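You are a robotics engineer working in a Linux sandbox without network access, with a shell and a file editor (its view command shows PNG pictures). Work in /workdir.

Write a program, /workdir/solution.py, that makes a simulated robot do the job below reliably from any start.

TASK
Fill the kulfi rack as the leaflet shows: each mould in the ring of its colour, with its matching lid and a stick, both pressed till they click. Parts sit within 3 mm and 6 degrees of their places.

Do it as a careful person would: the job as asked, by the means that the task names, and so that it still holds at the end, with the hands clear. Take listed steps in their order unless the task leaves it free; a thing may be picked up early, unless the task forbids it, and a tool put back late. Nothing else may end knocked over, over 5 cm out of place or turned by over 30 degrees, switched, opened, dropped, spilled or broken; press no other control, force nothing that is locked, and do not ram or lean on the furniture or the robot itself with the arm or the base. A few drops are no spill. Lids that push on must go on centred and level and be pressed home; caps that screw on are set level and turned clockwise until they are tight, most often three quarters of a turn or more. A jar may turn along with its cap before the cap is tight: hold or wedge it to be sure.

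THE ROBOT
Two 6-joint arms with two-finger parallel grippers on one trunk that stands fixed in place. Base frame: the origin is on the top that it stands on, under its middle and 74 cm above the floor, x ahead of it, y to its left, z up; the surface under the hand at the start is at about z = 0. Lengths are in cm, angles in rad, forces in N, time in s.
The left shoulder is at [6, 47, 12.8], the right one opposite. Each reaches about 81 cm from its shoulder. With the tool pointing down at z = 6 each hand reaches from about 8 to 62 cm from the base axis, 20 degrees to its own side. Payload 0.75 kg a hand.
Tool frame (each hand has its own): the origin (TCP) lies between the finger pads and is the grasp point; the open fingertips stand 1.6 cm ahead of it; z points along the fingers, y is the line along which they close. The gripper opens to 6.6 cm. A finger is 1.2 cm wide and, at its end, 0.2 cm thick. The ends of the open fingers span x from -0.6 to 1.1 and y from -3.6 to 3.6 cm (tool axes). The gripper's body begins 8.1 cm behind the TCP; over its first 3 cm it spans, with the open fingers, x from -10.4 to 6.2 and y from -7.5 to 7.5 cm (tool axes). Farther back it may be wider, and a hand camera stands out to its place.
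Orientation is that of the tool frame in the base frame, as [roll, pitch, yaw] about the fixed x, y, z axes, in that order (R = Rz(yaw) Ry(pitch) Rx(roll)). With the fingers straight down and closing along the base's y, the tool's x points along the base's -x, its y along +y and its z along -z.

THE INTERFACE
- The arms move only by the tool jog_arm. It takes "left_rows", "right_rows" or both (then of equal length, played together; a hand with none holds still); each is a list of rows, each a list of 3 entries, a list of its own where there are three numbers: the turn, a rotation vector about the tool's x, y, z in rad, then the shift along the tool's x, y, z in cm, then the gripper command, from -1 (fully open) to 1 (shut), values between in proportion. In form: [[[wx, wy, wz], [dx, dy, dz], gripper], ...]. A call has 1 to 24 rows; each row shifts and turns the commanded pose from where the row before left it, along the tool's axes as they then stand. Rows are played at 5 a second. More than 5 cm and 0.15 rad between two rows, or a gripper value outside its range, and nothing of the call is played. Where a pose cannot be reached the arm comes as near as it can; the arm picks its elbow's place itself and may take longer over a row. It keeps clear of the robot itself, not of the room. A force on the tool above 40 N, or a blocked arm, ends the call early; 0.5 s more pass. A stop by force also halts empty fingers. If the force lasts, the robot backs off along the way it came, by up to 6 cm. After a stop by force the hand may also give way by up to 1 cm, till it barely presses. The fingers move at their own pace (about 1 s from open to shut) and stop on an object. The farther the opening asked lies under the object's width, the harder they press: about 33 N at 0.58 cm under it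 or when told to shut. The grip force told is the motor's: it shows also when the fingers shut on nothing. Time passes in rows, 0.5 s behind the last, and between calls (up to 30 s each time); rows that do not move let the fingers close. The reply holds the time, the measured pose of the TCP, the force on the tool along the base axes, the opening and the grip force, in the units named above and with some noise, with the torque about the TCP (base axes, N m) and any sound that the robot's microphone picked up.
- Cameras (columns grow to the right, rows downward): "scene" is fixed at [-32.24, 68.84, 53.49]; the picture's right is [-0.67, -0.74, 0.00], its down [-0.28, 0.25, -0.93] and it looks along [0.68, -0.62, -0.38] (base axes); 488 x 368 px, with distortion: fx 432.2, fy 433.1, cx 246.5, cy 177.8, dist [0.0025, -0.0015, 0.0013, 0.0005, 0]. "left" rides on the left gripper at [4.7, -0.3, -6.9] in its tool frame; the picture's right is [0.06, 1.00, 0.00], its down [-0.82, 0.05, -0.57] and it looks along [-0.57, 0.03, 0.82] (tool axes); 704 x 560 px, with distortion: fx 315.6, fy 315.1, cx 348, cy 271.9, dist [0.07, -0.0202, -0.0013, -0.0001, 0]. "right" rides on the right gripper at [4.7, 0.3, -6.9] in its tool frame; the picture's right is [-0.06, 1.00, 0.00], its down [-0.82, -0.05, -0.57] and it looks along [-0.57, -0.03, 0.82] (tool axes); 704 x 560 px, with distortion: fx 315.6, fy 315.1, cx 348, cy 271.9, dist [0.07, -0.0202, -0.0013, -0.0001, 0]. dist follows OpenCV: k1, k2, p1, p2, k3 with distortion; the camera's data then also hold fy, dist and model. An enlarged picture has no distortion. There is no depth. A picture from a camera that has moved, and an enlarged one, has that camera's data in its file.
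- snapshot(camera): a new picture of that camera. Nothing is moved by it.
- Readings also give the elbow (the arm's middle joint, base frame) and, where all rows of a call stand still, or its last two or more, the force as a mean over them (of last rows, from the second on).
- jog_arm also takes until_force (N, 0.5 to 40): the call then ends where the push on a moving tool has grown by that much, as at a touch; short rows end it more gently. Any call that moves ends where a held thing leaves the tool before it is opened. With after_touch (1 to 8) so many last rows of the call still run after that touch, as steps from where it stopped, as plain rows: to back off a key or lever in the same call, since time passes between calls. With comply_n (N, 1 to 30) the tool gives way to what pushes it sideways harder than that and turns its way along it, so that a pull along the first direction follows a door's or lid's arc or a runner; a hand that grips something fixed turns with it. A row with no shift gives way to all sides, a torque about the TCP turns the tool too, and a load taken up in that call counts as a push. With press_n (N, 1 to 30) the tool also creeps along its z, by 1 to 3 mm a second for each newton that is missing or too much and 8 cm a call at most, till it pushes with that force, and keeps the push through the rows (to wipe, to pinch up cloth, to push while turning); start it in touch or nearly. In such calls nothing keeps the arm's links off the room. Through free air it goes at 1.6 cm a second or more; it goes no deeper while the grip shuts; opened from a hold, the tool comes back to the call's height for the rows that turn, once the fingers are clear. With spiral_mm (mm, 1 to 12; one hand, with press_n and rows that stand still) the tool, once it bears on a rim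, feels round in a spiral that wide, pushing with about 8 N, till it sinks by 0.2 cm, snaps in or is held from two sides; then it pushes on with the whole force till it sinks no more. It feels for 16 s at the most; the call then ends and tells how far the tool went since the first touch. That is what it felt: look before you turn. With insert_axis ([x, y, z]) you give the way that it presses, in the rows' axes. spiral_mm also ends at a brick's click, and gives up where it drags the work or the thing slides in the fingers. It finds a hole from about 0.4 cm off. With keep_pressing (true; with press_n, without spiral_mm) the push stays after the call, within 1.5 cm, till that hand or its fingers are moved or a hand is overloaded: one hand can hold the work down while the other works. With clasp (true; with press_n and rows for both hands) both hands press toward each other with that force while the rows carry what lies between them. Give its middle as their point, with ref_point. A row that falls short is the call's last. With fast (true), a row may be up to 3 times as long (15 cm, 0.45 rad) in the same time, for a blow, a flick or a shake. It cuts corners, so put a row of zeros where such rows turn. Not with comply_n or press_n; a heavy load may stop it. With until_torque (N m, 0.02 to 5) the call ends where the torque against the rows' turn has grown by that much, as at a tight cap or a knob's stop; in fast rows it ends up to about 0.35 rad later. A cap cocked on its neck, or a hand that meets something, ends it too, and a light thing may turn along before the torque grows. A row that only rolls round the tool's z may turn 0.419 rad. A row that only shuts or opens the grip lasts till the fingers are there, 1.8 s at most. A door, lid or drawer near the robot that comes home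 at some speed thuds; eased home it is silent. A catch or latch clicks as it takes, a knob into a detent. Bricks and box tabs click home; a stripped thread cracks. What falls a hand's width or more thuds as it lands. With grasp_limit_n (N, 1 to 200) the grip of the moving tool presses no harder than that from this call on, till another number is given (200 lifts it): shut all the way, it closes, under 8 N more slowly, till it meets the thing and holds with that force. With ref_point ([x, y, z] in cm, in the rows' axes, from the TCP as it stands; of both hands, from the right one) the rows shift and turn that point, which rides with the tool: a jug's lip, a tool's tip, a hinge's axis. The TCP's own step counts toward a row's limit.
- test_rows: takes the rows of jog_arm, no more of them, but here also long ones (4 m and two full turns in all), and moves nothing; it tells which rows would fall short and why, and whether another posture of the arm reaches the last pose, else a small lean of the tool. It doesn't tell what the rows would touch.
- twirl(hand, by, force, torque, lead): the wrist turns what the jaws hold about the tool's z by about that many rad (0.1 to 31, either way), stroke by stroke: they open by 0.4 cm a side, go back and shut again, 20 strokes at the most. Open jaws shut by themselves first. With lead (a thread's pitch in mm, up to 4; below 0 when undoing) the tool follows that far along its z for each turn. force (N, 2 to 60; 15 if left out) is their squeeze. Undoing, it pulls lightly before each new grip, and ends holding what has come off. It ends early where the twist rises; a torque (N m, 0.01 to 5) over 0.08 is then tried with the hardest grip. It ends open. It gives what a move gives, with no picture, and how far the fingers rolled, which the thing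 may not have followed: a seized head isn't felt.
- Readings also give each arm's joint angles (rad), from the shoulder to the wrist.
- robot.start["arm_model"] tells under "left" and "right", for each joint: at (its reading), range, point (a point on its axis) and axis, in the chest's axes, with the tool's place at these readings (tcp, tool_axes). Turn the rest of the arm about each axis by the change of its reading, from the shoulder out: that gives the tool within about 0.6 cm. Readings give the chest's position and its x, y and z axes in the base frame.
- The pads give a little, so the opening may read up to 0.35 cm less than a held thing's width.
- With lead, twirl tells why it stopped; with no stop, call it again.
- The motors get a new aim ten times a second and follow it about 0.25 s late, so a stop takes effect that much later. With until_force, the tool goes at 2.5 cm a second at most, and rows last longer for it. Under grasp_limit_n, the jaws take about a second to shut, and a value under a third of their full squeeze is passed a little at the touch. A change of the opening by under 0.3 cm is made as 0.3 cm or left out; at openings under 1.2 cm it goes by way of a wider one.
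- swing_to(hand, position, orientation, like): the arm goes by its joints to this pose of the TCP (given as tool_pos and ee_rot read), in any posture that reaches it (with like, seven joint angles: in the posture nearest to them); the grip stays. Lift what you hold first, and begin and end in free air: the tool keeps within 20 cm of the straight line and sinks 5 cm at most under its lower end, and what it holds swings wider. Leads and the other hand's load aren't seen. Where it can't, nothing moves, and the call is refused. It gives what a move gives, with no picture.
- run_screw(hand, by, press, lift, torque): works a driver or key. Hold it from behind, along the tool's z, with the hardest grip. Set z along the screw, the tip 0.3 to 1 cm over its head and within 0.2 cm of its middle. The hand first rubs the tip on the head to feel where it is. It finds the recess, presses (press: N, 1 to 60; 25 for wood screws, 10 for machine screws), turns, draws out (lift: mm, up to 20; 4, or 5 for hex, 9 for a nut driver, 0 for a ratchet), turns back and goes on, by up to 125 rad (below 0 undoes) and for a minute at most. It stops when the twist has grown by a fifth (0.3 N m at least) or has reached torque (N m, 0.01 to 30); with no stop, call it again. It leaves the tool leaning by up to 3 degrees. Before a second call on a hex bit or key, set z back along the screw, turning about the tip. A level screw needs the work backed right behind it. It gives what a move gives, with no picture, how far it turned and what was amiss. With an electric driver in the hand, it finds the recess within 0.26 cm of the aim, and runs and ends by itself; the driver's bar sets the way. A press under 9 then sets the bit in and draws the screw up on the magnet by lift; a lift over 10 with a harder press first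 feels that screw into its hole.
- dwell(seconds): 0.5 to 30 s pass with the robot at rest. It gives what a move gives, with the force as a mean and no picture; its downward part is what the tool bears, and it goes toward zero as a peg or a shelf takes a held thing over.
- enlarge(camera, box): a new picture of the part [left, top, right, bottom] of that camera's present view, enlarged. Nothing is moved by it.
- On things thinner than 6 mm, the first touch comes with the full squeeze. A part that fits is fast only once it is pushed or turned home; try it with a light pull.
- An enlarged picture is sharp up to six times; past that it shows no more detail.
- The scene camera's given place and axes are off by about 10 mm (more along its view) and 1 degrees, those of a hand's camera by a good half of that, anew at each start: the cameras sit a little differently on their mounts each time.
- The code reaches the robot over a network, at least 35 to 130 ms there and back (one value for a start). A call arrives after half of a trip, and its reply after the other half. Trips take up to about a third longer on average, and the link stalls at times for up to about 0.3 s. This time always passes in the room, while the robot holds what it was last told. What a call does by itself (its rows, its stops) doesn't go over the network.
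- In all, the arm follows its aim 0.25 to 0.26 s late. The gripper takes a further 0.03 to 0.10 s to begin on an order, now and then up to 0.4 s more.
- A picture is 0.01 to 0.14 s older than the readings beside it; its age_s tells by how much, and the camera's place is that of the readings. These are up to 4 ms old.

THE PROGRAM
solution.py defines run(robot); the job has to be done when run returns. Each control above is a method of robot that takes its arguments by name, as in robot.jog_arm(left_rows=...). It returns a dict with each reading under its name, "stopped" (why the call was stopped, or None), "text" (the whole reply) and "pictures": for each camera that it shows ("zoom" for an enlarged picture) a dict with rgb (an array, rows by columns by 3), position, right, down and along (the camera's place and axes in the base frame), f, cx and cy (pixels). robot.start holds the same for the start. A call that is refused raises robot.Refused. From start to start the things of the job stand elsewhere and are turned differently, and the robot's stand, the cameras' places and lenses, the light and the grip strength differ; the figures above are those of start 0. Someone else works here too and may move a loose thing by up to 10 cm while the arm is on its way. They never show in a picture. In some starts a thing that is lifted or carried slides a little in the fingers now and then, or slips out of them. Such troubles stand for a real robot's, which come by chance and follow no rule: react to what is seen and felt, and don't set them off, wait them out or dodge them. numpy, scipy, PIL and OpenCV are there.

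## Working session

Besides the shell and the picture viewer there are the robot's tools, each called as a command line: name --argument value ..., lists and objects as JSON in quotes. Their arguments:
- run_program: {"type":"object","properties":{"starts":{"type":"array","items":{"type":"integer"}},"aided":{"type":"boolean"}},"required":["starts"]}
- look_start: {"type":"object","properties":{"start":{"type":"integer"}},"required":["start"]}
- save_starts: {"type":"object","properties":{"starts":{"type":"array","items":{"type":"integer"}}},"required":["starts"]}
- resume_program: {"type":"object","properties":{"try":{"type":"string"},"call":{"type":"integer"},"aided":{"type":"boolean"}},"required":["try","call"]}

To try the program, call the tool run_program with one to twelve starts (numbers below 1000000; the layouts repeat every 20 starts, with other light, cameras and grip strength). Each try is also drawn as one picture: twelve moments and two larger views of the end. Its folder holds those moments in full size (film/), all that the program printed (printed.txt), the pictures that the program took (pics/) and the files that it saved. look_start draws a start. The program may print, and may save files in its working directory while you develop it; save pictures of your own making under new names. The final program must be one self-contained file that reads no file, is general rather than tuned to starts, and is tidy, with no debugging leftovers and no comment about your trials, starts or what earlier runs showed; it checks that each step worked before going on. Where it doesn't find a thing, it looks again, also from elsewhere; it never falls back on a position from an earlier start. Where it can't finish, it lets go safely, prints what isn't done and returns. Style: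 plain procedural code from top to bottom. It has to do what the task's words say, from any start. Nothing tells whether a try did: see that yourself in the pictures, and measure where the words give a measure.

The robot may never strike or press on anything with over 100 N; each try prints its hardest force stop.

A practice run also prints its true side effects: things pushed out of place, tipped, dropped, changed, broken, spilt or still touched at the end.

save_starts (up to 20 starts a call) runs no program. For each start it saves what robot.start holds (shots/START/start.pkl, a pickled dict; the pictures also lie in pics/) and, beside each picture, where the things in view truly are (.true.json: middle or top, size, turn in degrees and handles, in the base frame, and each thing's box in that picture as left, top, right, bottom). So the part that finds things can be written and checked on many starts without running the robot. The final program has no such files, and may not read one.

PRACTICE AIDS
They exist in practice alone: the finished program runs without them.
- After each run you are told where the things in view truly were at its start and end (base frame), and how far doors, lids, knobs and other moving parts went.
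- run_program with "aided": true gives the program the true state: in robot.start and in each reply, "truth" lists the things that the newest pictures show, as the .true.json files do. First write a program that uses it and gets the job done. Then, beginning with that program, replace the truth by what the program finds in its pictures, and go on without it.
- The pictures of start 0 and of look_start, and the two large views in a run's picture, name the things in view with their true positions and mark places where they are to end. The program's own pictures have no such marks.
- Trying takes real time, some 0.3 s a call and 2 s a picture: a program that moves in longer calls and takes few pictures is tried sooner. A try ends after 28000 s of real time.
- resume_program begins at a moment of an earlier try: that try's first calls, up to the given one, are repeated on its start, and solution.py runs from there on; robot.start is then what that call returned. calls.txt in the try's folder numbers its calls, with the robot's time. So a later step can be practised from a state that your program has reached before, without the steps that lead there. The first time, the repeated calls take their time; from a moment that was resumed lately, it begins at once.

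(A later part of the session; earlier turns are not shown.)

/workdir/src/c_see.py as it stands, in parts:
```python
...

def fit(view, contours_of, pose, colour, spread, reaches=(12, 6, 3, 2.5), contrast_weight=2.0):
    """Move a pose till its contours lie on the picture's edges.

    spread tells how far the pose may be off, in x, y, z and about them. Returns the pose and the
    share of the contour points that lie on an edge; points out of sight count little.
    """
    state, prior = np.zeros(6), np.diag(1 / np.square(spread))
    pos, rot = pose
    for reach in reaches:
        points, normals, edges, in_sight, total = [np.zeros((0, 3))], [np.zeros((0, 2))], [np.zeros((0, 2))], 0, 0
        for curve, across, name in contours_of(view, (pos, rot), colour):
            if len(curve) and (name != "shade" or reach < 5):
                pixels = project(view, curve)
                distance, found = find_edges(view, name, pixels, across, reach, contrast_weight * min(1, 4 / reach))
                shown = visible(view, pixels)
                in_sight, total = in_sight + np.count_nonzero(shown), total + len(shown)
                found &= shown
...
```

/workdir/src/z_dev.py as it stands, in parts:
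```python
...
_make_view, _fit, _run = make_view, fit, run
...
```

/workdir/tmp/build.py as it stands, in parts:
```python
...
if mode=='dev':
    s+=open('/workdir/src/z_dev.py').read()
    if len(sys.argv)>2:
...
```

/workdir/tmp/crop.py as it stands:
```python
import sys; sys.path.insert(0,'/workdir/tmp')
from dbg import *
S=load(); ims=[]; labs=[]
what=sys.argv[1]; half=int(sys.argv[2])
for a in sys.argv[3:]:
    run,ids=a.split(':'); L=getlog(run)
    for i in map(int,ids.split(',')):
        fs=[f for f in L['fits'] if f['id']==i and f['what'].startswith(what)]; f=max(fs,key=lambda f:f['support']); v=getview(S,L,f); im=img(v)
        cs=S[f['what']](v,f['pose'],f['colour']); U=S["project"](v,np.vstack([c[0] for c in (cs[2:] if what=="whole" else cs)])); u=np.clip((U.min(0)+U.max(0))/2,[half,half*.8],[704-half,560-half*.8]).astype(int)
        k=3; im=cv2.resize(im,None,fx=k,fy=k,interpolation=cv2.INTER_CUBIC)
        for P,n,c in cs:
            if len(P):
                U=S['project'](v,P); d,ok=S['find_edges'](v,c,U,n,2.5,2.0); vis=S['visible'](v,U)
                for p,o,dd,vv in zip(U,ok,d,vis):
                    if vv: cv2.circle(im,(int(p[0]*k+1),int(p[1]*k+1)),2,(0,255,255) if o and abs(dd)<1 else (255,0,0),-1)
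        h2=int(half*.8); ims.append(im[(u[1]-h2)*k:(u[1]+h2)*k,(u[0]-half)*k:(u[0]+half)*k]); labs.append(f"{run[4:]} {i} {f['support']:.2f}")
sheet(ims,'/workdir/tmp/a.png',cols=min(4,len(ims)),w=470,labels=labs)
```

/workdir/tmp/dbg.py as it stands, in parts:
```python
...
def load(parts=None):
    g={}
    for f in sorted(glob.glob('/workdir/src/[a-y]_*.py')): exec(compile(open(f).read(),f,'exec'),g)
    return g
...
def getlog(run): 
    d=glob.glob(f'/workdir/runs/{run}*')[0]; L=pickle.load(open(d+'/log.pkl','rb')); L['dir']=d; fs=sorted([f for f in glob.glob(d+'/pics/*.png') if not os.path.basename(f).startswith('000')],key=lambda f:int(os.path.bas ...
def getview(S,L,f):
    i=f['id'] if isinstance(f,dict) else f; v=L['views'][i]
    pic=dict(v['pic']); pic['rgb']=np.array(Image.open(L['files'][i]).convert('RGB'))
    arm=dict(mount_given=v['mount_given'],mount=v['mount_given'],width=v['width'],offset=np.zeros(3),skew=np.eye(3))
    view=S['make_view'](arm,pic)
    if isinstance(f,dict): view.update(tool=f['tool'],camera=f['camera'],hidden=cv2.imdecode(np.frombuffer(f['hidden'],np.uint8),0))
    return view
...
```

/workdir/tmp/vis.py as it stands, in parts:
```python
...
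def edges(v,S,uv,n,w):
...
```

View /workdir/tmp/a.png

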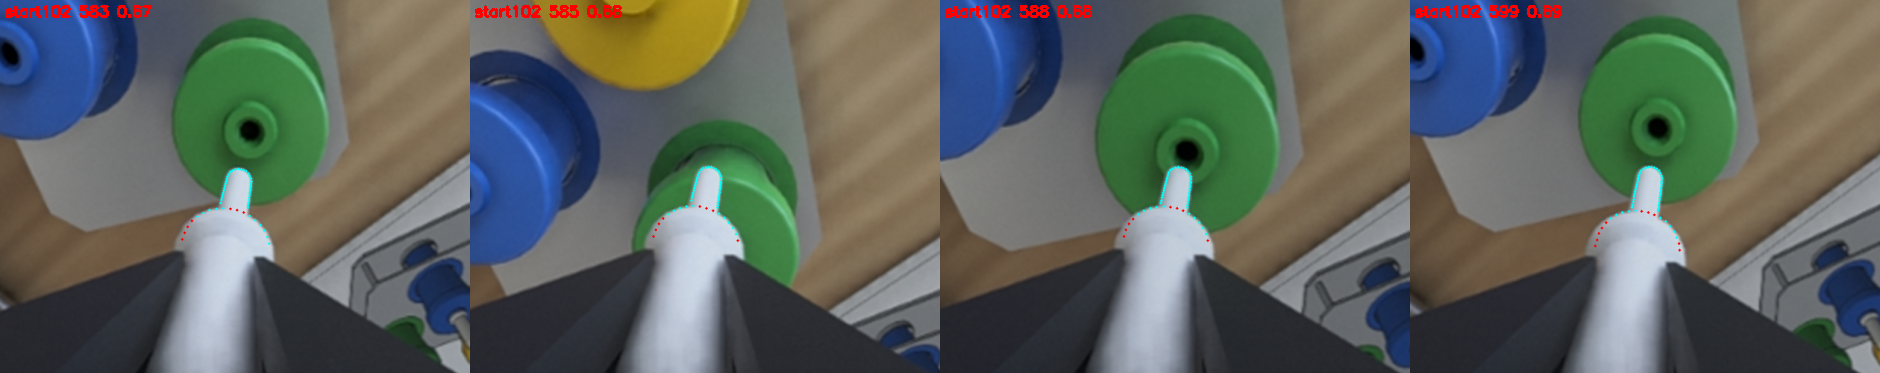

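```bash
cd /workdir; python3 - <<'E'
p='src/c_see.py'; s=open(p).read()
s=s.replace('''def fit(view, contours_of, pose, colour, spread, reaches=(12, 6, 3, 2.5), contrast_weight=2.0):
    """Move a pose till its contours lie on the picture's edges.

    spread tells how far the pose may be off, in x, y, z and about them. Returns the pose and the
    share of the contour points that lie on an edge; points out of sight count little.
    """
    state, prior = np.zeros(6), np.diag(1 / np.square(spread))
    pos, rot = pose
''','''def fit(view, contours_of, pose, colour, spread, reaches=(12, 6, 3, 2.5), contrast_weight=2.0, pivot=0.0):
    """Move a pose till its contours lie on the picture's edges.

    spread tells how far the point at the pivot's height may be off, along the pose's own axes and about them.
    Returns the pose and the share of the contour points that lie on an edge; points out of sight count little.
    """
    (pos, rot), state, axes = pose, np.zeros(6), np.kron(np.eye(2), pose[1].T)
    axes[:2] += pivot * np.array([axes[4], -axes[3]])
    prior = axes.T @ (axes / np.square(spread)[:, None])
''')
open(p,'w').write(s)
p='src/z_dev.py'; s=open(p).read()
s=s.replace("reaches=(12, 6, 3, 2.5), contrast_weight=2.0):\n    out = _fit(view, contours_of, pose, colour, spread, reaches, contrast_weight)","reaches=(12, 6, 3, 2.5), contrast_weight=2.0, pivot=0.0):\n    out = _fit(view, contours_of, pose, colour, spread, reaches, contrast_weight, pivot)")
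open(p,'w').write(s)
E
cat > tmp/t33.py <<'E'
# residuals of the stick model at the pose constrained to the grasp
import sys; sys.path.insert(0,'tmp')
from dbg import *
S=load(); turn=S['turn']
def first_looks(run):
    L=getlog(run); out=[]; prev=None
    for f in L['fits']:
        if f['what'].startswith('whole') and prev is not None and prev['what'].startswith('stick'): out.append(f)
        prev=f
    return L,out
rows=[]
for run in sys.argv[1:]:
    L,fs=first_looks(run)
    for f in fs:
        v=getview(S,L,f); pos,rot=f['start']; y=v['tool'][1][:,1]; z=rot[:,2]; x=S['unit'](np.cross(y,z)); rot=np.c_[x,np.cross(z,x),z]
        pose,sup=S['fit'](v,S['whole_stick_contours'],(pos,rot),'any',[0.005,0.2,0.2,0.02,0.05,1e-4],(6,3,2.5),2.0,1.8)
        d=(pose[0]+1.8*pose[1][:,2]-pos-1.8*z)@rot; res=[]
        cs=S['whole_stick_contours'](v,pose,'any'); scale=np.linalg.norm(pose[0]-v['camera'][0])/315
        for k,(P,n,c) in enumerate(cs):
            U=S['project'](v,P); dd,ok=S['find_edges'](v,c,U,n,2.5,2.0); ok&=S['visible'](v,U); h=(P-pose[0])@pose[1][:,2]; sc=np.linalg.norm(P-v['camera'][0],axis=1)/315*10
            for lo,hi in ([(-9,9)] if k<2 else [(-9,-4.3),(-4.3,-4.0),(-4,-2.5),(-2.5,0)]):
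                m=ok&(h>lo)&(h<=hi); res.append(f'{np.median(dd[m]*sc[m]):5.2f}({m.sum():2d})' if m.any() else '    -    ')
        print(run[-3:],f['id'],'lean %2.0f'%np.degrees(np.arccos(-v['tool'][1][2,2])),d,'tilt',np.degrees(pose[1][:,2]@rot)[:2].round(1),'%.2f'%sup,*res)
E
python3 tmp/t33.py 020_start102 020_start110 020_start119 019_start103 019_start104 019_start107 019_start112 019_start113 019_start115| head -60
```

```text
102 483 lean 26 [ 0.   -0.04  0.12] tilt [-0.6 -0.2] 0.45 -0.12(19) -0.13( 5)  0.05(13) -0.65(22) -0.10(23) -0.23(25)
102 517 lean  2 [-0.    0.    0.01] tilt [ 0.3 -0.1] 0.65  0.37(14) -0.00( 7)     -     -0.05(13) -0.20(20) -0.16( 4)
102 548 lean 26 [ 0.    0.02 -0.02] tilt [-2.5  2. ] 0.84  0.02(24) -0.04( 5)  0.01(19)  0.01(14) -0.01(22) -0.14(24)
102 583 lean  1 [-0.   -0.03 -0.05] tilt [0.2 0. ] 0.58  0.08(14)  0.05( 4)     -     -0.05(14) -0.29(18) -0.10( 3)
102 713 lean  1 [-0.   -0.04 -0.06] tilt [ 1.7 -0.4] 0.46  0.35(12)  0.04( 3)     -     -0.03(14) -0.31(18)  0.20( 3)
102 776 lean 26 [-0.   -0.06 -0.  ] tilt [0.3 0.3] 0.72  0.05(20) -0.00( 6)  0.05(19)  0.03(16) -0.05(22) -0.15(24)
102 818 lean  2 [-0.    0.   -0.04] tilt [0.2 0.9] 0.57  0.03(12)  0.18( 4)     -     -0.09(14) -0.27(18)  0.01( 3)
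102 937 lean  2 [-0.    0.03 -0.05] tilt [0. 0.] 0.55  0.01(13)     -         -     -0.02(14) -0.28(18) -0.05( 3)
102 974 lean 28 [0.   0.1  0.06] tilt [1.6 1.4] 0.64 -0.07(23)     -      0.06(19) -0.02(15) -0.07(23) -0.24(26)
102 1011 lean 27 [-0.    0.03  0.04] tilt [2.3 0.6] 0.61  0.38(21)  0.01( 6) -0.03(16)  0.03(24) -0.06(22) -0.20(24)
110 456 lean 19 [-0.   -0.   -0.09] tilt [ 0.  -0.5] 0.61  0.05(14) -0.02( 6) -0.04(15) -0.03(25) -0.33(21) -0.73(13)
110 489 lean  2 [-0.    0.03 -0.11] tilt [0.9 0.4] 0.72  0.04(14)  0.00( 7)     -     -0.02(39) -0.15(17) -0.51( 2)
110 522 lean 34 [-0.   -0.1  -0.09] tilt [ 2.6 -0.2] 0.76 -0.00(20)  0.09( 2) -0.01(20)  0.03(21) -0.01(23)  0.09(25)
110 555 lean 32 [-0.    0.03  0.01] tilt [-0.1  0.1] 0.41 -0.13(12)  0.25( 6)  0.30(15) -0.08(20) -0.47(21) -0.15(24)
110 588 lean 17 [0.   0.02 0.07] tilt [ 0.5 -0.4] 0.47  0.00( 5)  0.25( 6)  0.34(13) -0.08(31) -0.32(21) -0.68(12)
110 619 lean 17 [0.   0.04 0.09] tilt [-2.1  0.6] 0.53 -0.25( 9)  0.00( 4)  0.05(12) -0.06(33) -0.04(16)  0.35( 9)
119 502 lean 40 [ 0.   -0.07 -0.02] tilt [-0.6  0.5] 0.40 -0.16(14) -0.14( 2)  0.03(15)  0.04( 7) -0.30(22) -0.26(30)
119 538 lean 28 [0.   0.1  0.04] tilt [-0.   1.3] 0.76 -0.15(22) -0.03( 6)  0.00(19)  0.07(17) -0.10(23) -0.14(24)
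119 576 lean 18 [ 0.  0. -0.] tilt [0.3 0.2] 0.61 -0.26(22) -0.02( 6)  0.02(15) -0.03(19) -0.30(22)  0.27(18)
119 607 lean 18 [-0.   -0.07 -0.17] tilt [-0.1  1.2] 0.76  0.15(22) -0.03( 1) -0.00(15)  0.03(26) -0.03(22)  0.00(19)
119 640 lean  8 [0.   0.03 0.08] tilt [0.7 0.5] 0.72 -0.40(15) -0.00( 5)  0.03( 6) -0.02(40)  0.09(20)  0.08(12)
103 495 lean 53 [0.   0.03 0.02] tilt [1.4 0.9] 0.68 -0.01(27) -0.52( 3)     -         -      0.05(23) -0.08(32)
103 529 lean 44 [-0.   -0.04 -0.15] tilt [1.3 0.2] 0.66  0.05(24)  0.12( 4)  0.36( 9)  0.20(17)  0.03(23)  0.04(29)
103 561 lean 36 [-0.   -0.03 -0.13] tilt [1.4 0.5] 0.45  0.02(13)  0.39( 2)  0.46( 6)  0.01(18)  0.03(12)  0.06(26)
103 599 lean 29 [-0.    0.09  0.17] tilt [0.1 0.1] 0.81  0.00(19)     -      0.04(18)  0.03(23)  0.14(22)  0.07(24)
103 639 lean 17 [-0.    0.1  -0.04] tilt [3.3 1.3] 0.84  0.03(24) -0.60( 1) -0.04(15)  0.03(29)  0.20(21)  0.08(18)
104 474 lean 43 [-0.    0.02 -0.14] tilt [0.3 0.4] 0.54  0.23(23) -0.01( 7)  0.73(17) -0.11(16)  0.00(14)  0.04(31)
104 511 lean 40 [0.   0.07 0.04] tilt [-2.9  1. ] 0.48  0.03(19)  0.07( 5) -0.26( 5) -0.03(10) -0.02(20) -0.10(28)
104 541 lean 24 [-0.   -0.02 -0.05] tilt [ 1.3 -0.1] 0.72  0.03(18)  0.02( 5) -0.23(19)  0.03( 9) -0.06(23)  0.05(25)
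104 577 lean 24 [-0.    0.09  0.04] tilt [0.7 1.3] 0.56  0.05(18)  0.32( 6)  0.03(19) -0.56(18)  0.18(17)  0.11(24)
104 614 lean  6 [-0.    0.04 -0.08] tilt [2.1 0. ] 0.78 -0.03(19) -0.88( 1) -0.10(11)  0.06(20)  0.18(20)  0.13(13)
107 489 lean 51 [0.   0.   0.04] tilt [1.1 0.4] 0.66  0.04(26) -0.05( 7)  0.22(17)  0.00(14)  0.07(21)  0.04(33)
107 523 lean 34 [ 0.   -0.   -0.04] tilt [1.  0.2] 0.50  0.05(25)  0.03( 7) -0.03( 1)  0.32(12) -0.36(23) -0.34(25)
107 563 lean 34 [ 0.   -0.1   0.03] tilt [0.9 1. ] 0.59  0.10(24) -0.05( 5)  0.03(21) -0.08(13) -0.07(22) -0.07(24)
107 600 lean 18 [ 0.   -0.04 -0.04] tilt [ 1.4 -0.3] 0.71 -0.06(20) -0.03( 5)  0.31(16)  0.17(21)  0.11(22)  0.07(21)
107 635 lean 18 [-0.   -0.03 -0.14] tilt [1.9 0.3] 0.82  0.07(24) -0.08( 5) -0.03(15)  0.08(13)  0.14(21)  0.21(20)
112 479 lean 55 [0.   0.09 0.04] tilt [-0.1  0.1] 0.71  0.02(26) -0.22( 8)  0.01( 9) -0.00(17)  0.01(23) -0.03(28)
112 515 lean 43 [-0.    0.03  0.05] tilt [1.9 0.2] 0.37 -0.09(10)  0.01( 6)  0.10(19) -0.31(19) -0.57(17)  0.02(17)
112 551 lean 42 [0.   0.14 0.02] tilt [0.3 0.7] 0.25 -0.05(14) -0.37( 6)  0.14( 9)  0.84(11)  0.55(14)  0.26(15)
112 584 lean 34 [ 0.    0.16 -0.03] tilt [-1.7  0.5] 0.56 -0.03( 9) -0.04( 8) -0.06(19) -0.11(18)  0.21(22)  0.17(24)
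112 618 lean 27 [-0.    0.22  0.01] tilt [2.5 0.2] 0.85  0.16(23)  0.13( 7) -0.15(19)  0.09(23)  0.22(23)  0.18(24)
113 457 lean 38 [-0.   -0.09  0.03] tilt [ 2.7 -1.2] 0.64  0.17(22)  0.02( 6)  0.00(21) -0.02(16) -0.47(22) -0.01(30)
113 490 lean 34 [-0.   -0.1   0.01] tilt [-1.3 -0.8] 0.59  0.11(17)  0.06( 6) -0.01(20) -0.09(14) -0.70(23) -0.00(22)
113 528 lean 32 [-0.   -0.02 -0.06] tilt [0.7 1.8] 0.38  0.02(26) -0.01( 5)  0.82(10)  0.61( 7) -0.18(12) -0.36(18)
113 564 lean 20 [ 0.   -0.06  0.05] tilt [0.5 0.9] 0.51 -0.09(20) -0.15( 6)  0.29(14) -0.17(13) -0.63(16) -0.16(19)
113 597 lean 17 [ 0.   -0.08  0.01] tilt [ 1.4 -0.7] 0.82 -0.03(16) -0.38( 7) -0.08(15)  0.04(27)  0.15(22)  0.07(19)
115 460 lean 36 [ 0.    0.06 -0.04] tilt [0.4 0.1] 0.36  0.03(24) -0.32( 5)  0.75( 4) -0.11(16) -0.12(21) -0.23(28)
115 497 lean 37 [ 0.    0.13 -0.05] tilt [-5.1  1. ] 0.67 -0.04(22) -0.36( 2)  0.29(21)  0.04(17) -0.02(22) -0.03(30)
115 534 lean 22 [ 0.    0.12 -0.07] tilt [0.  1.3] 0.38  0.06(23)  0.01( 7)  0.28(15) -0.31(17) -0.53(19) -0.72(24)
115 568 lean 20 [0.   0.1  0.07] tilt [-0.4 -0.2] 0.54 -0.32(15) -0.06( 6)  0.02(19)  0.00(18)  0.06(22)  0.05(22)
115 603 lean 20 [ 0.    0.03 -0.04] tilt [ 0.9 -0.6] 0.76 -0.02(21) -0.06( 6) -0.03(16) -0.02(14) -0.04(21) -0.06(21)
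```

```bash
cd /workdir; python3 tmp/n.py 020_start119 248 290 yellow | cut -c1-260 | head -70
```

```text
248 l 1 [20.   -9.98  5.59] [-2. 10.  0.] 6.6   ['step_to', 'settle']
249 snap ['take', 'put_in'] lid_co[ 21.17 -11.67  -0.04][ 0. -0.]:0.88 lid_co[ 21.17 -11.68  -0.04][ 0. -0.]:0.88
      T [('yem', [20.7, 12.9, 5.8], 0)]
250 l 3 [ 21.14 -11.74   3.57] [-3. 10.  2.] 6.6   ['step_to', 'settle']
251 snap ['take', 'put_in'] lid_co[ 21.18 -11.63   0.01][ 1. -0.]:0.90 lid_co[ 21.18 -11.63   0.01][ 1. -0.]:0.90
      T [('yem', [20.7, 12.9, 5.8], 0)]
252 l 3 [ 21.28 -11.72   2.09] [-0. -2.  3.] 6.6   ['step_to', 'settle']
253 l 1 [ 21.24 -11.61   1.94] [ 1. -2.  3.] 6.6   ['step_to', 'settle']
254 l 1 [ 21.16 -11.51   1.97] [-2. 10.  1.] 6.6   ['step_to', 'settle']
255 snap ['take', 'put_in'] lid_co[ 21.23 -11.66   0.06][ 0. -0.]:0.92 lid_co[ 21.23 -11.66   0.06][ 0. -0.]:0.92
      T [('yem', [20.7, 12.9, 5.8], 0)]
256 l 1 [ 20.98 -11.76   2.05] [-2.  9.  0.] 6.6   ['step_to', 'settle']
257 l 1 [ 21.02 -11.61   2.  ] [ 0. -1.  2.] 6.6   ['step_to', 'settle']
258 l 1 [ 21.2  -11.58   2.  ] [-0.  5.  1.] 6.6   ['step_to', 'settle']
259 l 2 [ 21.21 -11.58   2.  ] [-1.  6.  1.] 5.11   ['set_fingers', 'take']
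260 l 5 [ 21.39 -11.52   6.75] [ 2. -5. -4.] 5.11   ['step_to', 'lift']
261 l 3 [ 21.15 -11.52  17.06] [-3. 13. -3.] 5.11   ['travel', 'lift']
262 l 9 [20.25 14.62 16.31] [ 2. -5.  1.] 5.11   ['travel', 'set_in']
263 snap ['look_past_load', 'line_up'] lid_co[20.25 14.58 14.33][ 1. -1.]:0.87 rack_c[21.49 10.6   5.35][ 0. -0.]:0.59 seated[20.66 13.74 10.25][ 1. -0.]:0.76
      T [('yem', [20.7, 12.9, 5.8], 0), ('yel', [20.1, 14.0, 15.4], 2)]
264 l 3 [19.44 16.77 15.41] [ 2. -5.  0.] 5.11   ['step_to', 'settle'] station lid yellow 0 [0.01 0.22 0.06]
265 snap ['look_past_load', 'line_up'] lid_co[19.47 16.68 13.51][1. 0.]:0.86 rack_c[21.6  10.37  5.44][1. 0.]:0.64 seated[20.82 13.57 10.4 ][1. 0.]:0.00
      T [('yem', [20.7, 12.9, 5.8], 0), ('yel', [19.4, 16.1, 14.5], 0)]
266 l 4 [20.86 13.9  14.49] [-4.  5. -1.] 5.11   ['step_to', 'settle']
267 l 1 [20.8  13.6  14.27] [-3.  5. -1.] 5.11   ['step_to', 'settle'] station lid yellow 1 [-0.   -0.04 -0.01]
268 snap ['look_past_load', 'line_up'] lid_co[20.82 13.49 12.31][1. 0.]:0.90 rack_c[21.68 10.41  5.43][ 0. -0.]:0.53 seated[20.84 13.55 10.24][1. 0.]:0.67
      T [('yem', [20.7, 12.9, 5.8], 0), ('yel', [20.6, 12.9, 13.3], 0)]
269 l 2 [20.84 13.54 13.07] [1. 0. 2.] 5.11   ['step_to', 'settle'] station lid yellow 2 [ 0.03 -0.08 -0.05]
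270 l 1 [20.82 13.65 12.56] [ 0. -0.  4.] 5.11   ['step_to', 'lower'] lower lid yellow 1.3 [ 0.01  0.03 -0.06]
271 l 1 [20.93 13.48 12.28] [-0.  0.  4.] 5.11   ['step_to', 'lower'] lower lid yellow 0.9 [ 0.12 -0.14  0.06]
272 l 1 [21.08 13.41 12.09] [ 0.  2. 12.] 5.11   ['step_to', 'lower'] lower lid yellow 0.5 [ 0.28 -0.22  0.27] RESULT set in lid yellow seat True held True False
273 l 4 [20.95 13.42 16.01] [ 1. -1. -5.] 5.11   ['step_to', 'lift']
274 l 2 [19.76 16.08 16.24] [ 3. -6.  0.] 5.11   ['travel', 'set_in']
275 snap ['look_past_load', 'line_up'] lid_co[19.77 16.08 14.27][ 2. -6.]:0.77 rack_c[21.53 10.49  5.37][ 1. -0.]:0.61 seated[20.68 13.6  10.36][ 1. -0.]:0.31
      T [('yem', [20.7, 12.9, 5.8], 0), ('yel', [19.7, 15.4, 15.3], 6)]
276 l 2 [19.36 16.83 15.21] [ 2. -5.  0.] 5.11   ['step_to', 'settle'] station lid yellow 0 [-0.06  0.35 -0.22]
277 snap ['look_past_load', 'line_up'] lid_co[19.39 16.66 13.29][ 1. -1.]:0.85 rack_c[21.63 10.36  5.36][1. 1.]:0.63 seated[20.83 13.53 10.31][1. 1.]:0.20
      T [('yem', [20.7, 12.9, 5.8], 0), ('yel', [19.2, 16.0, 14.3], 1)]
278 l 4 [20.69 14.04 14.32] [-2.  4.  0.] 5.11   ['step_to', 'settle']
279 l 1 [21.1  13.81 14.05] [-3.  5. -0.] 5.11   ['step_to', 'settle']
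280 l 1 [21.04 13.8  14.11] [-2.  4. -1.] 5.11   ['step_to', 'settle']
281 l 1 [20.79 13.69 14.06] [-1.  4. -0.] 5.11   ['step_to', 'settle']
282 l 1 [20.83 13.74 14.04] [-2.  4. -1.] 5.11   ['step_to', 'settle'] station lid yellow 1 [-0.03 -0.03 -0.11]
283 snap ['look_past_load', 'line_up'] lid_co[20.89 13.51 12.13][1. 0.]:0.90 rack_c[21.81 10.41  5.45][ 0. -0.]:0.52 seated[20.97 13.57 10.26][1. 0.]:0.76
      T [('yem', [20.7, 12.9, 5.8], 0), ('yel', [20.6, 12.9, 13.2], 0)]
284 l 2 [20.98 13.73 12.95] [ 1. -0.  3.] 5.11   ['step_to', 'settle'] station lid yellow 2 [ 0.05 -0.02 -0.18]
285 l 1 [21.06 13.75 12.46] [1. 0. 4.] 5.11   ['step_to', 'lower'] lower lid yellow 1.3 [ 0.14  0.   -0.17]
286 l 1 [20.91 13.71 12.14] [ 1. -0.  4.] 5.11   ['step_to', 'lower'] lower lid yellow 0.9 [-0.01 -0.04 -0.09]
287 l 1 [21.   13.83 11.59] [1. 1. 2.] 5.11   ['step_to', 'lower'] lower lid yellow 0.5 [ 0.08  0.09 -0.24]
288 l 1 [21.11 13.64 11.48] [ 0.  3. 11.] 5.11   ['step_to', 'lower'] lower lid yellow 0.1 [ 0.2  -0.12  0.05]
289 l 1 [21.17 13.64 11.5 ] [ 0.  3. 13.] 5.11   ['step_to', 'lower'] lower lid yellow -0.2 [ 0.25 -0.13  0.37]
290 l 2 [20.78 13.78 10.82] [-0.  0.  2.] 6.21   ['set_fingers', 'let_go']
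```

```bash
cd /workdir; python3 tmp/n.py 020_start110 605 662 stick | cut -c1-260 | head -90
```

```text
605 r 1 [20.56  6.69 20.45] [ -4. -11.  -5.] 3.59   ['travel', 'rise']
606 r 10 [ 43.27 -22.31  23.04] [-1.  0. -4.] 3.59   ['travel', 'go_to']
607 r 5 [ 41.83 -23.19  12.13] [3. 1. 2.] 3.59   ['step_to', 'take']
608 snap ['take', 'put_in'] stick_[ 43.26 -22.2    4.81][-1. -2.]:0.65 stick_[ 43.15 -22.29   5.23][-4. -4.]:0.82
      T [('kus', [32.8, 18.1, 11.4], 0), ('kus', [34.0, 10.6, 11.4], 0), ('kus', [27.0, 13.4, 11.4], 0), ('kus', [21.0, 8.6, 11.4], 0)]
609 r 4 [ 43.28 -22.17   9.76] [-5. -3.  1.] 3.59   ['step_to', 'settle']
610 snap ['take', 'put_in'] stick_[ 43.18 -22.29   4.9 ][-1. -2.]:0.81 stick_[ 43.19 -22.29   4.89][-1. -2.]:0.81
      T [('kus', [32.8, 18.1, 11.4], 0), ('kus', [34.0, 10.6, 11.4], 0), ('kus', [27.0, 13.4, 11.4], 0), ('kus', [21.0, 8.6, 11.4], 0)]
611 r 3 [ 43.3  -22.23   7.87] [-1. -0.  3.] 3.59   ['step_to', 'settle']
612 snap ['take', 'put_in'] stick_[ 43.16 -22.41   4.94][-2. -2.]:0.84 stick_[ 43.16 -22.41   4.94][-2. -2.]:0.84
      T [('kus', [32.8, 18.1, 11.4], 0), ('kus', [34.0, 10.6, 11.4], 0), ('kus', [27.0, 13.4, 11.4], 0), ('kus', [21.0, 8.6, 11.4], 0)]
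613 r 1 [ 43.3  -22.25   7.75] [-0.  1.  2.] 3.59   ['step_to', 'settle']
614 r 1 [ 43.19 -22.4    7.56] [1. 0. 1.] 3.59   ['step_to', 'settle']
615 r 2 [ 43.02 -22.51   7.5 ] [-3. -1.  3.] 1.1   ['set_fingers', 'take']
616 r 5 [ 43.05 -22.58  12.73] [ 1.  1. -5.] 1.1   ['step_to', 'lift']
617 r 4 [ 43.02 -22.62  22.61] [ 2.  1. -4.] 1.1   ['travel', 'lift']
618 r 11 [27.4   3.44 24.21] [ -5. -11.  -5.] 1.1   ['travel', 'set_in']
619 snap ['look_past_load', 'line_up'] whole_[27.53  3.71 21.19][-1. -4.]:0.57 rack_c[29.07 10.37  5.52][ 0. -0.]:0.52 covere[28.19  5.41  9.58][ 0. -0.]:0.90
      T [('kus', [32.8, 18.1, 11.4], 0), ('kus', [34.0, 10.6, 11.4], 0), ('kus', [27.0, 13.4, 11.4], 0), ('kus', [21.0, 8.6, 11.4], 0), ('kus', [27.4, 4.0, 21.6], 2)]
620 r 4 [27.18  2.71 20.01] [ 6. 13.  3.] 1.1   ['step_to', 'settle'] station stick orange 0 [ 0.2   0.03 -0.01]
621 snap ['look_past_load', 'line_up'] whole_[27.21  2.84 17.24][0. 2.]:0.84 rack_c[29.05 10.4   5.5 ][1. 0.]:0.52 covere[28.18  5.47  9.59][1. 0.]:0.78
      T [('kus', [32.8, 18.1, 11.4], 0), ('kus', [34.0, 10.6, 11.4], 0), ('kus', [27.0, 13.4, 11.4], 0), ('kus', [21.0, 8.6, 11.4], 0), ('kus', [27.1, 3.1, 17.4], 1)]
622 r 4 [28.03  4.86 20.14] [ -6. -11.  -4.] 1.1   ['step_to', 'settle']
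623 r 1 [28.14  5.17 19.9 ] [ -6. -11.  -3.] 1.1   ['step_to', 'settle'] station stick orange 1 [ 0.06  0.08 -0.04]
624 snap ['look_past_load', 'line_up'] whole_[28.23  5.59 16.89][-2. -6.]:0.56 rack_c[29.03 10.42  5.47][1. 0.]:0.50 covere[28.16  5.46  9.59][ 0. -0.]:0.83
      T [('kus', [32.8, 18.1, 11.4], 0), ('kus', [34.0, 10.6, 11.4], 0), ('kus', [27.0, 13.4, 11.4], 0), ('kus', [21.0, 8.6, 11.4], 0), ('kus', [28.0, 5.7, 17.3], 1)]
625 r 1 [28.14  5.3  19.47] [-2. -4. -2.] 1.1   ['step_to', 'settle']
626 r 1 [28.14  5.3  19.47] [3. 4. 4.] 1.1   ['step_to', 'settle']
627 r 1 [28.05  5.14 19.39] [ -4. -10.  -4.] 1.1   ['step_to', 'settle'] station stick orange 2 [-0.08 -0.21 -0.16]
628 r 1 [28.15  5.32 19.35] [-1. -0.  2.] 1.1   ['step_to', 'lower'] lower stick any 4.8 [ 0.02 -0.01  0.3 ]
629 r 2 [28.12  5.28 18.33] [ -6. -12.  -4.] 1.1   ['step_to', 'lower'] lower stick any 4.3 [-0.03 -0.12 -0.23]
630 r 1 [28.2   5.39 18.35] [ 6. 14.  6.] 1.1   ['step_to', 'lower'] lower stick any 3.7 [0.07 0.03 0.4 ]
631 r 2 [28.13  5.37 18.3 ] [ 4. 10. 12.] 1.1   ['step_to', 'lower'] lower stick any 2.8 [0.01 0.05 1.25] RESULT set in stick orange seat True held True False
632 r 4 [28.1   5.23 21.03] [-3. -6. -1.] 1.1   ['step_to', 'lift']
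633 r 2 [27.61  4.07 23.37] [ 6. 13.  5.] 1.1   ['travel', 'set_in']
634 swing_to
635 snap ['look_past_load', 'line_up'] whole_[27.59  4.3  20.11][1. 2.]:0.64 rack_c[29.06 10.37  5.52][0. 0.]:0.53 covere[28.2   5.42  9.62][0. 0.]:0.89
      T [('kus', [32.8, 18.1, 11.4], 0), ('kus', [34.0, 10.6, 11.4], 0), ('kus', [27.0, 13.4, 11.4], 0), ('kus', [21.0, 8.6, 11.4], 0), ('kus', [27.4, 4.4, 20.7], 1)]
636 r 4 [26.8   1.97 20.2 ] [ 5. 13.  3.] 1.1   ['step_to', 'settle'] station stick orange 0 [-0.04 -0.22 -0.2 ]
637 snap ['look_past_load', 'line_up'] whole_[27.    2.53 16.89][1. 1.]:0.77 rack_c[29.11 10.39  5.5 ][1. 0.]:0.53 covere[28.23  5.46  9.6 ][1. 0.]:0.80
      T [('kus', [32.8, 18.1, 11.4], 0), ('kus', [34.0, 10.6, 11.4], 0), ('kus', [27.0, 13.4, 11.4], 0), ('kus', [21.0, 8.6, 11.4], 0), ('kus', [26.7, 2.5, 17.6], 0)]
638 r 4 [28.07  4.73 20.18] [ -4. -11.  -3.] 1.1   ['step_to', 'settle']
639 r 1 [28.13  5.   20.09] [ -6. -11.  -4.] 1.1   ['step_to', 'settle'] station stick orange 1 [ 0.09  0.14 -0.01]
640 snap ['look_past_load', 'line_up'] whole_[28.36  5.65 16.81][ 1. -0.]:0.58 rack_c[29.1  10.4   5.53][ 0. -0.]:0.50 covere[28.22  5.44  9.61][ 0. -0.]:0.82
      T [('kus', [32.8, 18.1, 11.4], 0), ('kus', [34.0, 10.6, 11.4], 0), ('kus', [27.0, 13.4, 11.4], 0), ('kus', [21.0, 8.6, 11.4], 0), ('kus', [28.0, 5.6, 17.5], 2)]
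641 r 1 [27.98  4.93 19.57] [ 6. 13.  4.] 1.1   ['step_to', 'settle']
642 r 1 [27.98  4.82 19.82] [ 6. 14.  4.] 1.1   ['step_to', 'settle'] station stick orange 2 [ 0.05 -0.   -0.02]
643 r 1 [27.95  4.76 19.2 ] [ 6. 14.  3.] 1.1   ['step_to', 'lower'] lower stick any 4.8 [ 0.02 -0.07 -0.15]
644 r 1 [28.02  4.74 18.59] [ 6. 14.  2.] 1.1   ['step_to', 'lower'] lower stick any 4.3 [ 0.07 -0.08 -0.26]
645 r 1 [28.01  4.74 18.29] [ 6. 12.  4.] 1.1   ['step_to', 'lower'] lower stick any 3.7 [ 0.07 -0.07  0.05]
646 r 2 [28.02  4.73 18.29] [ 4.  9. 10.] 1.1   ['step_to', 'lower'] lower stick any 2.8 [0.11 0.   0.97] RESULT set in stick orange seat True held True False
647 r 4 [27.82  4.7  23.82] [ -5. -11.  -5.] 1.1   ['step_to', 'lift']
648 r 1 [27.84  4.71 24.66] [ -6. -11.  -6.] 1.1   ['travel', 'lift']
649 r 1 [27.42  3.79 24.2 ] [-2. -1.  0.] 1.1   ['travel', 'set_in']
650 snap ['look_past_load', 'line_up'] whole_[27.61  4.3  20.89][1. 2.]:0.69 rack_c[29.05 10.38  5.51][0. 0.]:0.51 covere[28.2   5.43  9.6 ][0. 0.]:0.89
      T [('kus', [32.8, 18.1, 11.4], 0), ('kus', [34.0, 10.6, 11.4], 0), ('kus', [27.0, 13.4, 11.4], 0), ('kus', [21.0, 8.6, 11.4], 0), ('kus', [27.3, 4.2, 21.6], 1)]
651 r 4 [26.75  2.1  20.12] [ 4. 11.  3.] 1.1   ['step_to', 'settle'] station stick orange 0 [-0.06  0.01 -0.41]
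652 snap ['look_past_load', 'line_up'] whole_[26.99  2.71 16.79][1. 1.]:0.80 rack_c[29.13 10.39  5.51][1. 0.]:0.52 covere[28.24  5.46  9.61][0. 0.]:0.80
      T [('kus', [32.8, 18.1, 11.4], 0), ('kus', [34.0, 10.6, 11.4], 0), ('kus', [27.0, 13.4, 11.4], 0), ('kus', [21.0, 8.6, 11.4], 0), ('kus', [26.7, 2.6, 17.5], 1)]
653 r 4 [27.99  4.74 20.18] [-5. -9. -4.] 1.1   ['step_to', 'settle']
654 r 1 [28.1   4.86 20.21] [ -4. -11.  -4.] 1.1   ['step_to', 'settle'] station stick orange 1 [0.06 0.03 0.06]
655 snap ['look_past_load', 'line_up'] whole_[28.37  5.52 16.86][1. 0.]:0.62 rack_c[29.11 10.41  5.49][0. 0.]:0.48 covere[28.23  5.46  9.6 ][0. 0.]:0.83
      T [('kus', [32.8, 18.1, 11.4], 0), ('kus', [34.0, 10.6, 11.4], 0), ('kus', [27.0, 13.4, 11.4], 0), ('kus', [21.0, 8.6, 11.4], 0), ('kus', [28.0, 5.4, 17.6], 1)]
656 r 1 [28.02  4.97 19.59] [ 7. 14.  3.] 1.1   ['step_to', 'settle']
657 r 1 [28.02  4.92 19.79] [4. 9. 0.] 1.1   ['step_to', 'settle'] station stick orange 2 [ 0.11  0.07 -0.08]
658 r 1 [27.99  4.88 19.44] [ 6. 13.  4.] 1.1   ['step_to', 'lower'] lower stick any 4.8 [-0.01 -0.17  0.08]
659 r 2 [28.04  5.1  19.48] [-0.  1.  3.] 1.1   ['step_to', 'lower'] lower stick any 4.3 [0.07 0.08 0.63]
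660 r 2 [27.97  4.96 18.13] [-0.  0.  4.] 1.1   ['step_to', 'lower'] lower stick any 3.7 [-0.04 -0.1  -0.14]
661 r 2 [28.08  4.95 16.82] [1. 0. 3.] 1.1   ['step_to', 'lower'] lower stick any 2.8 [ 0.08 -0.13 -0.55]
662 r 1 [28.01  4.92 15.91] [0. 1. 2.] 1.1   ['step_to', 'lower'] lower stick any 1.8 [-0.01 -0.17 -0.46]
```

```bash
cd /workdir; python3 tmp/crop.py whole 90 020_start110:619,621,624,635,637,640,655,555 019_start112:515,551 019_start115:460,534
```

```text
(no output)
```

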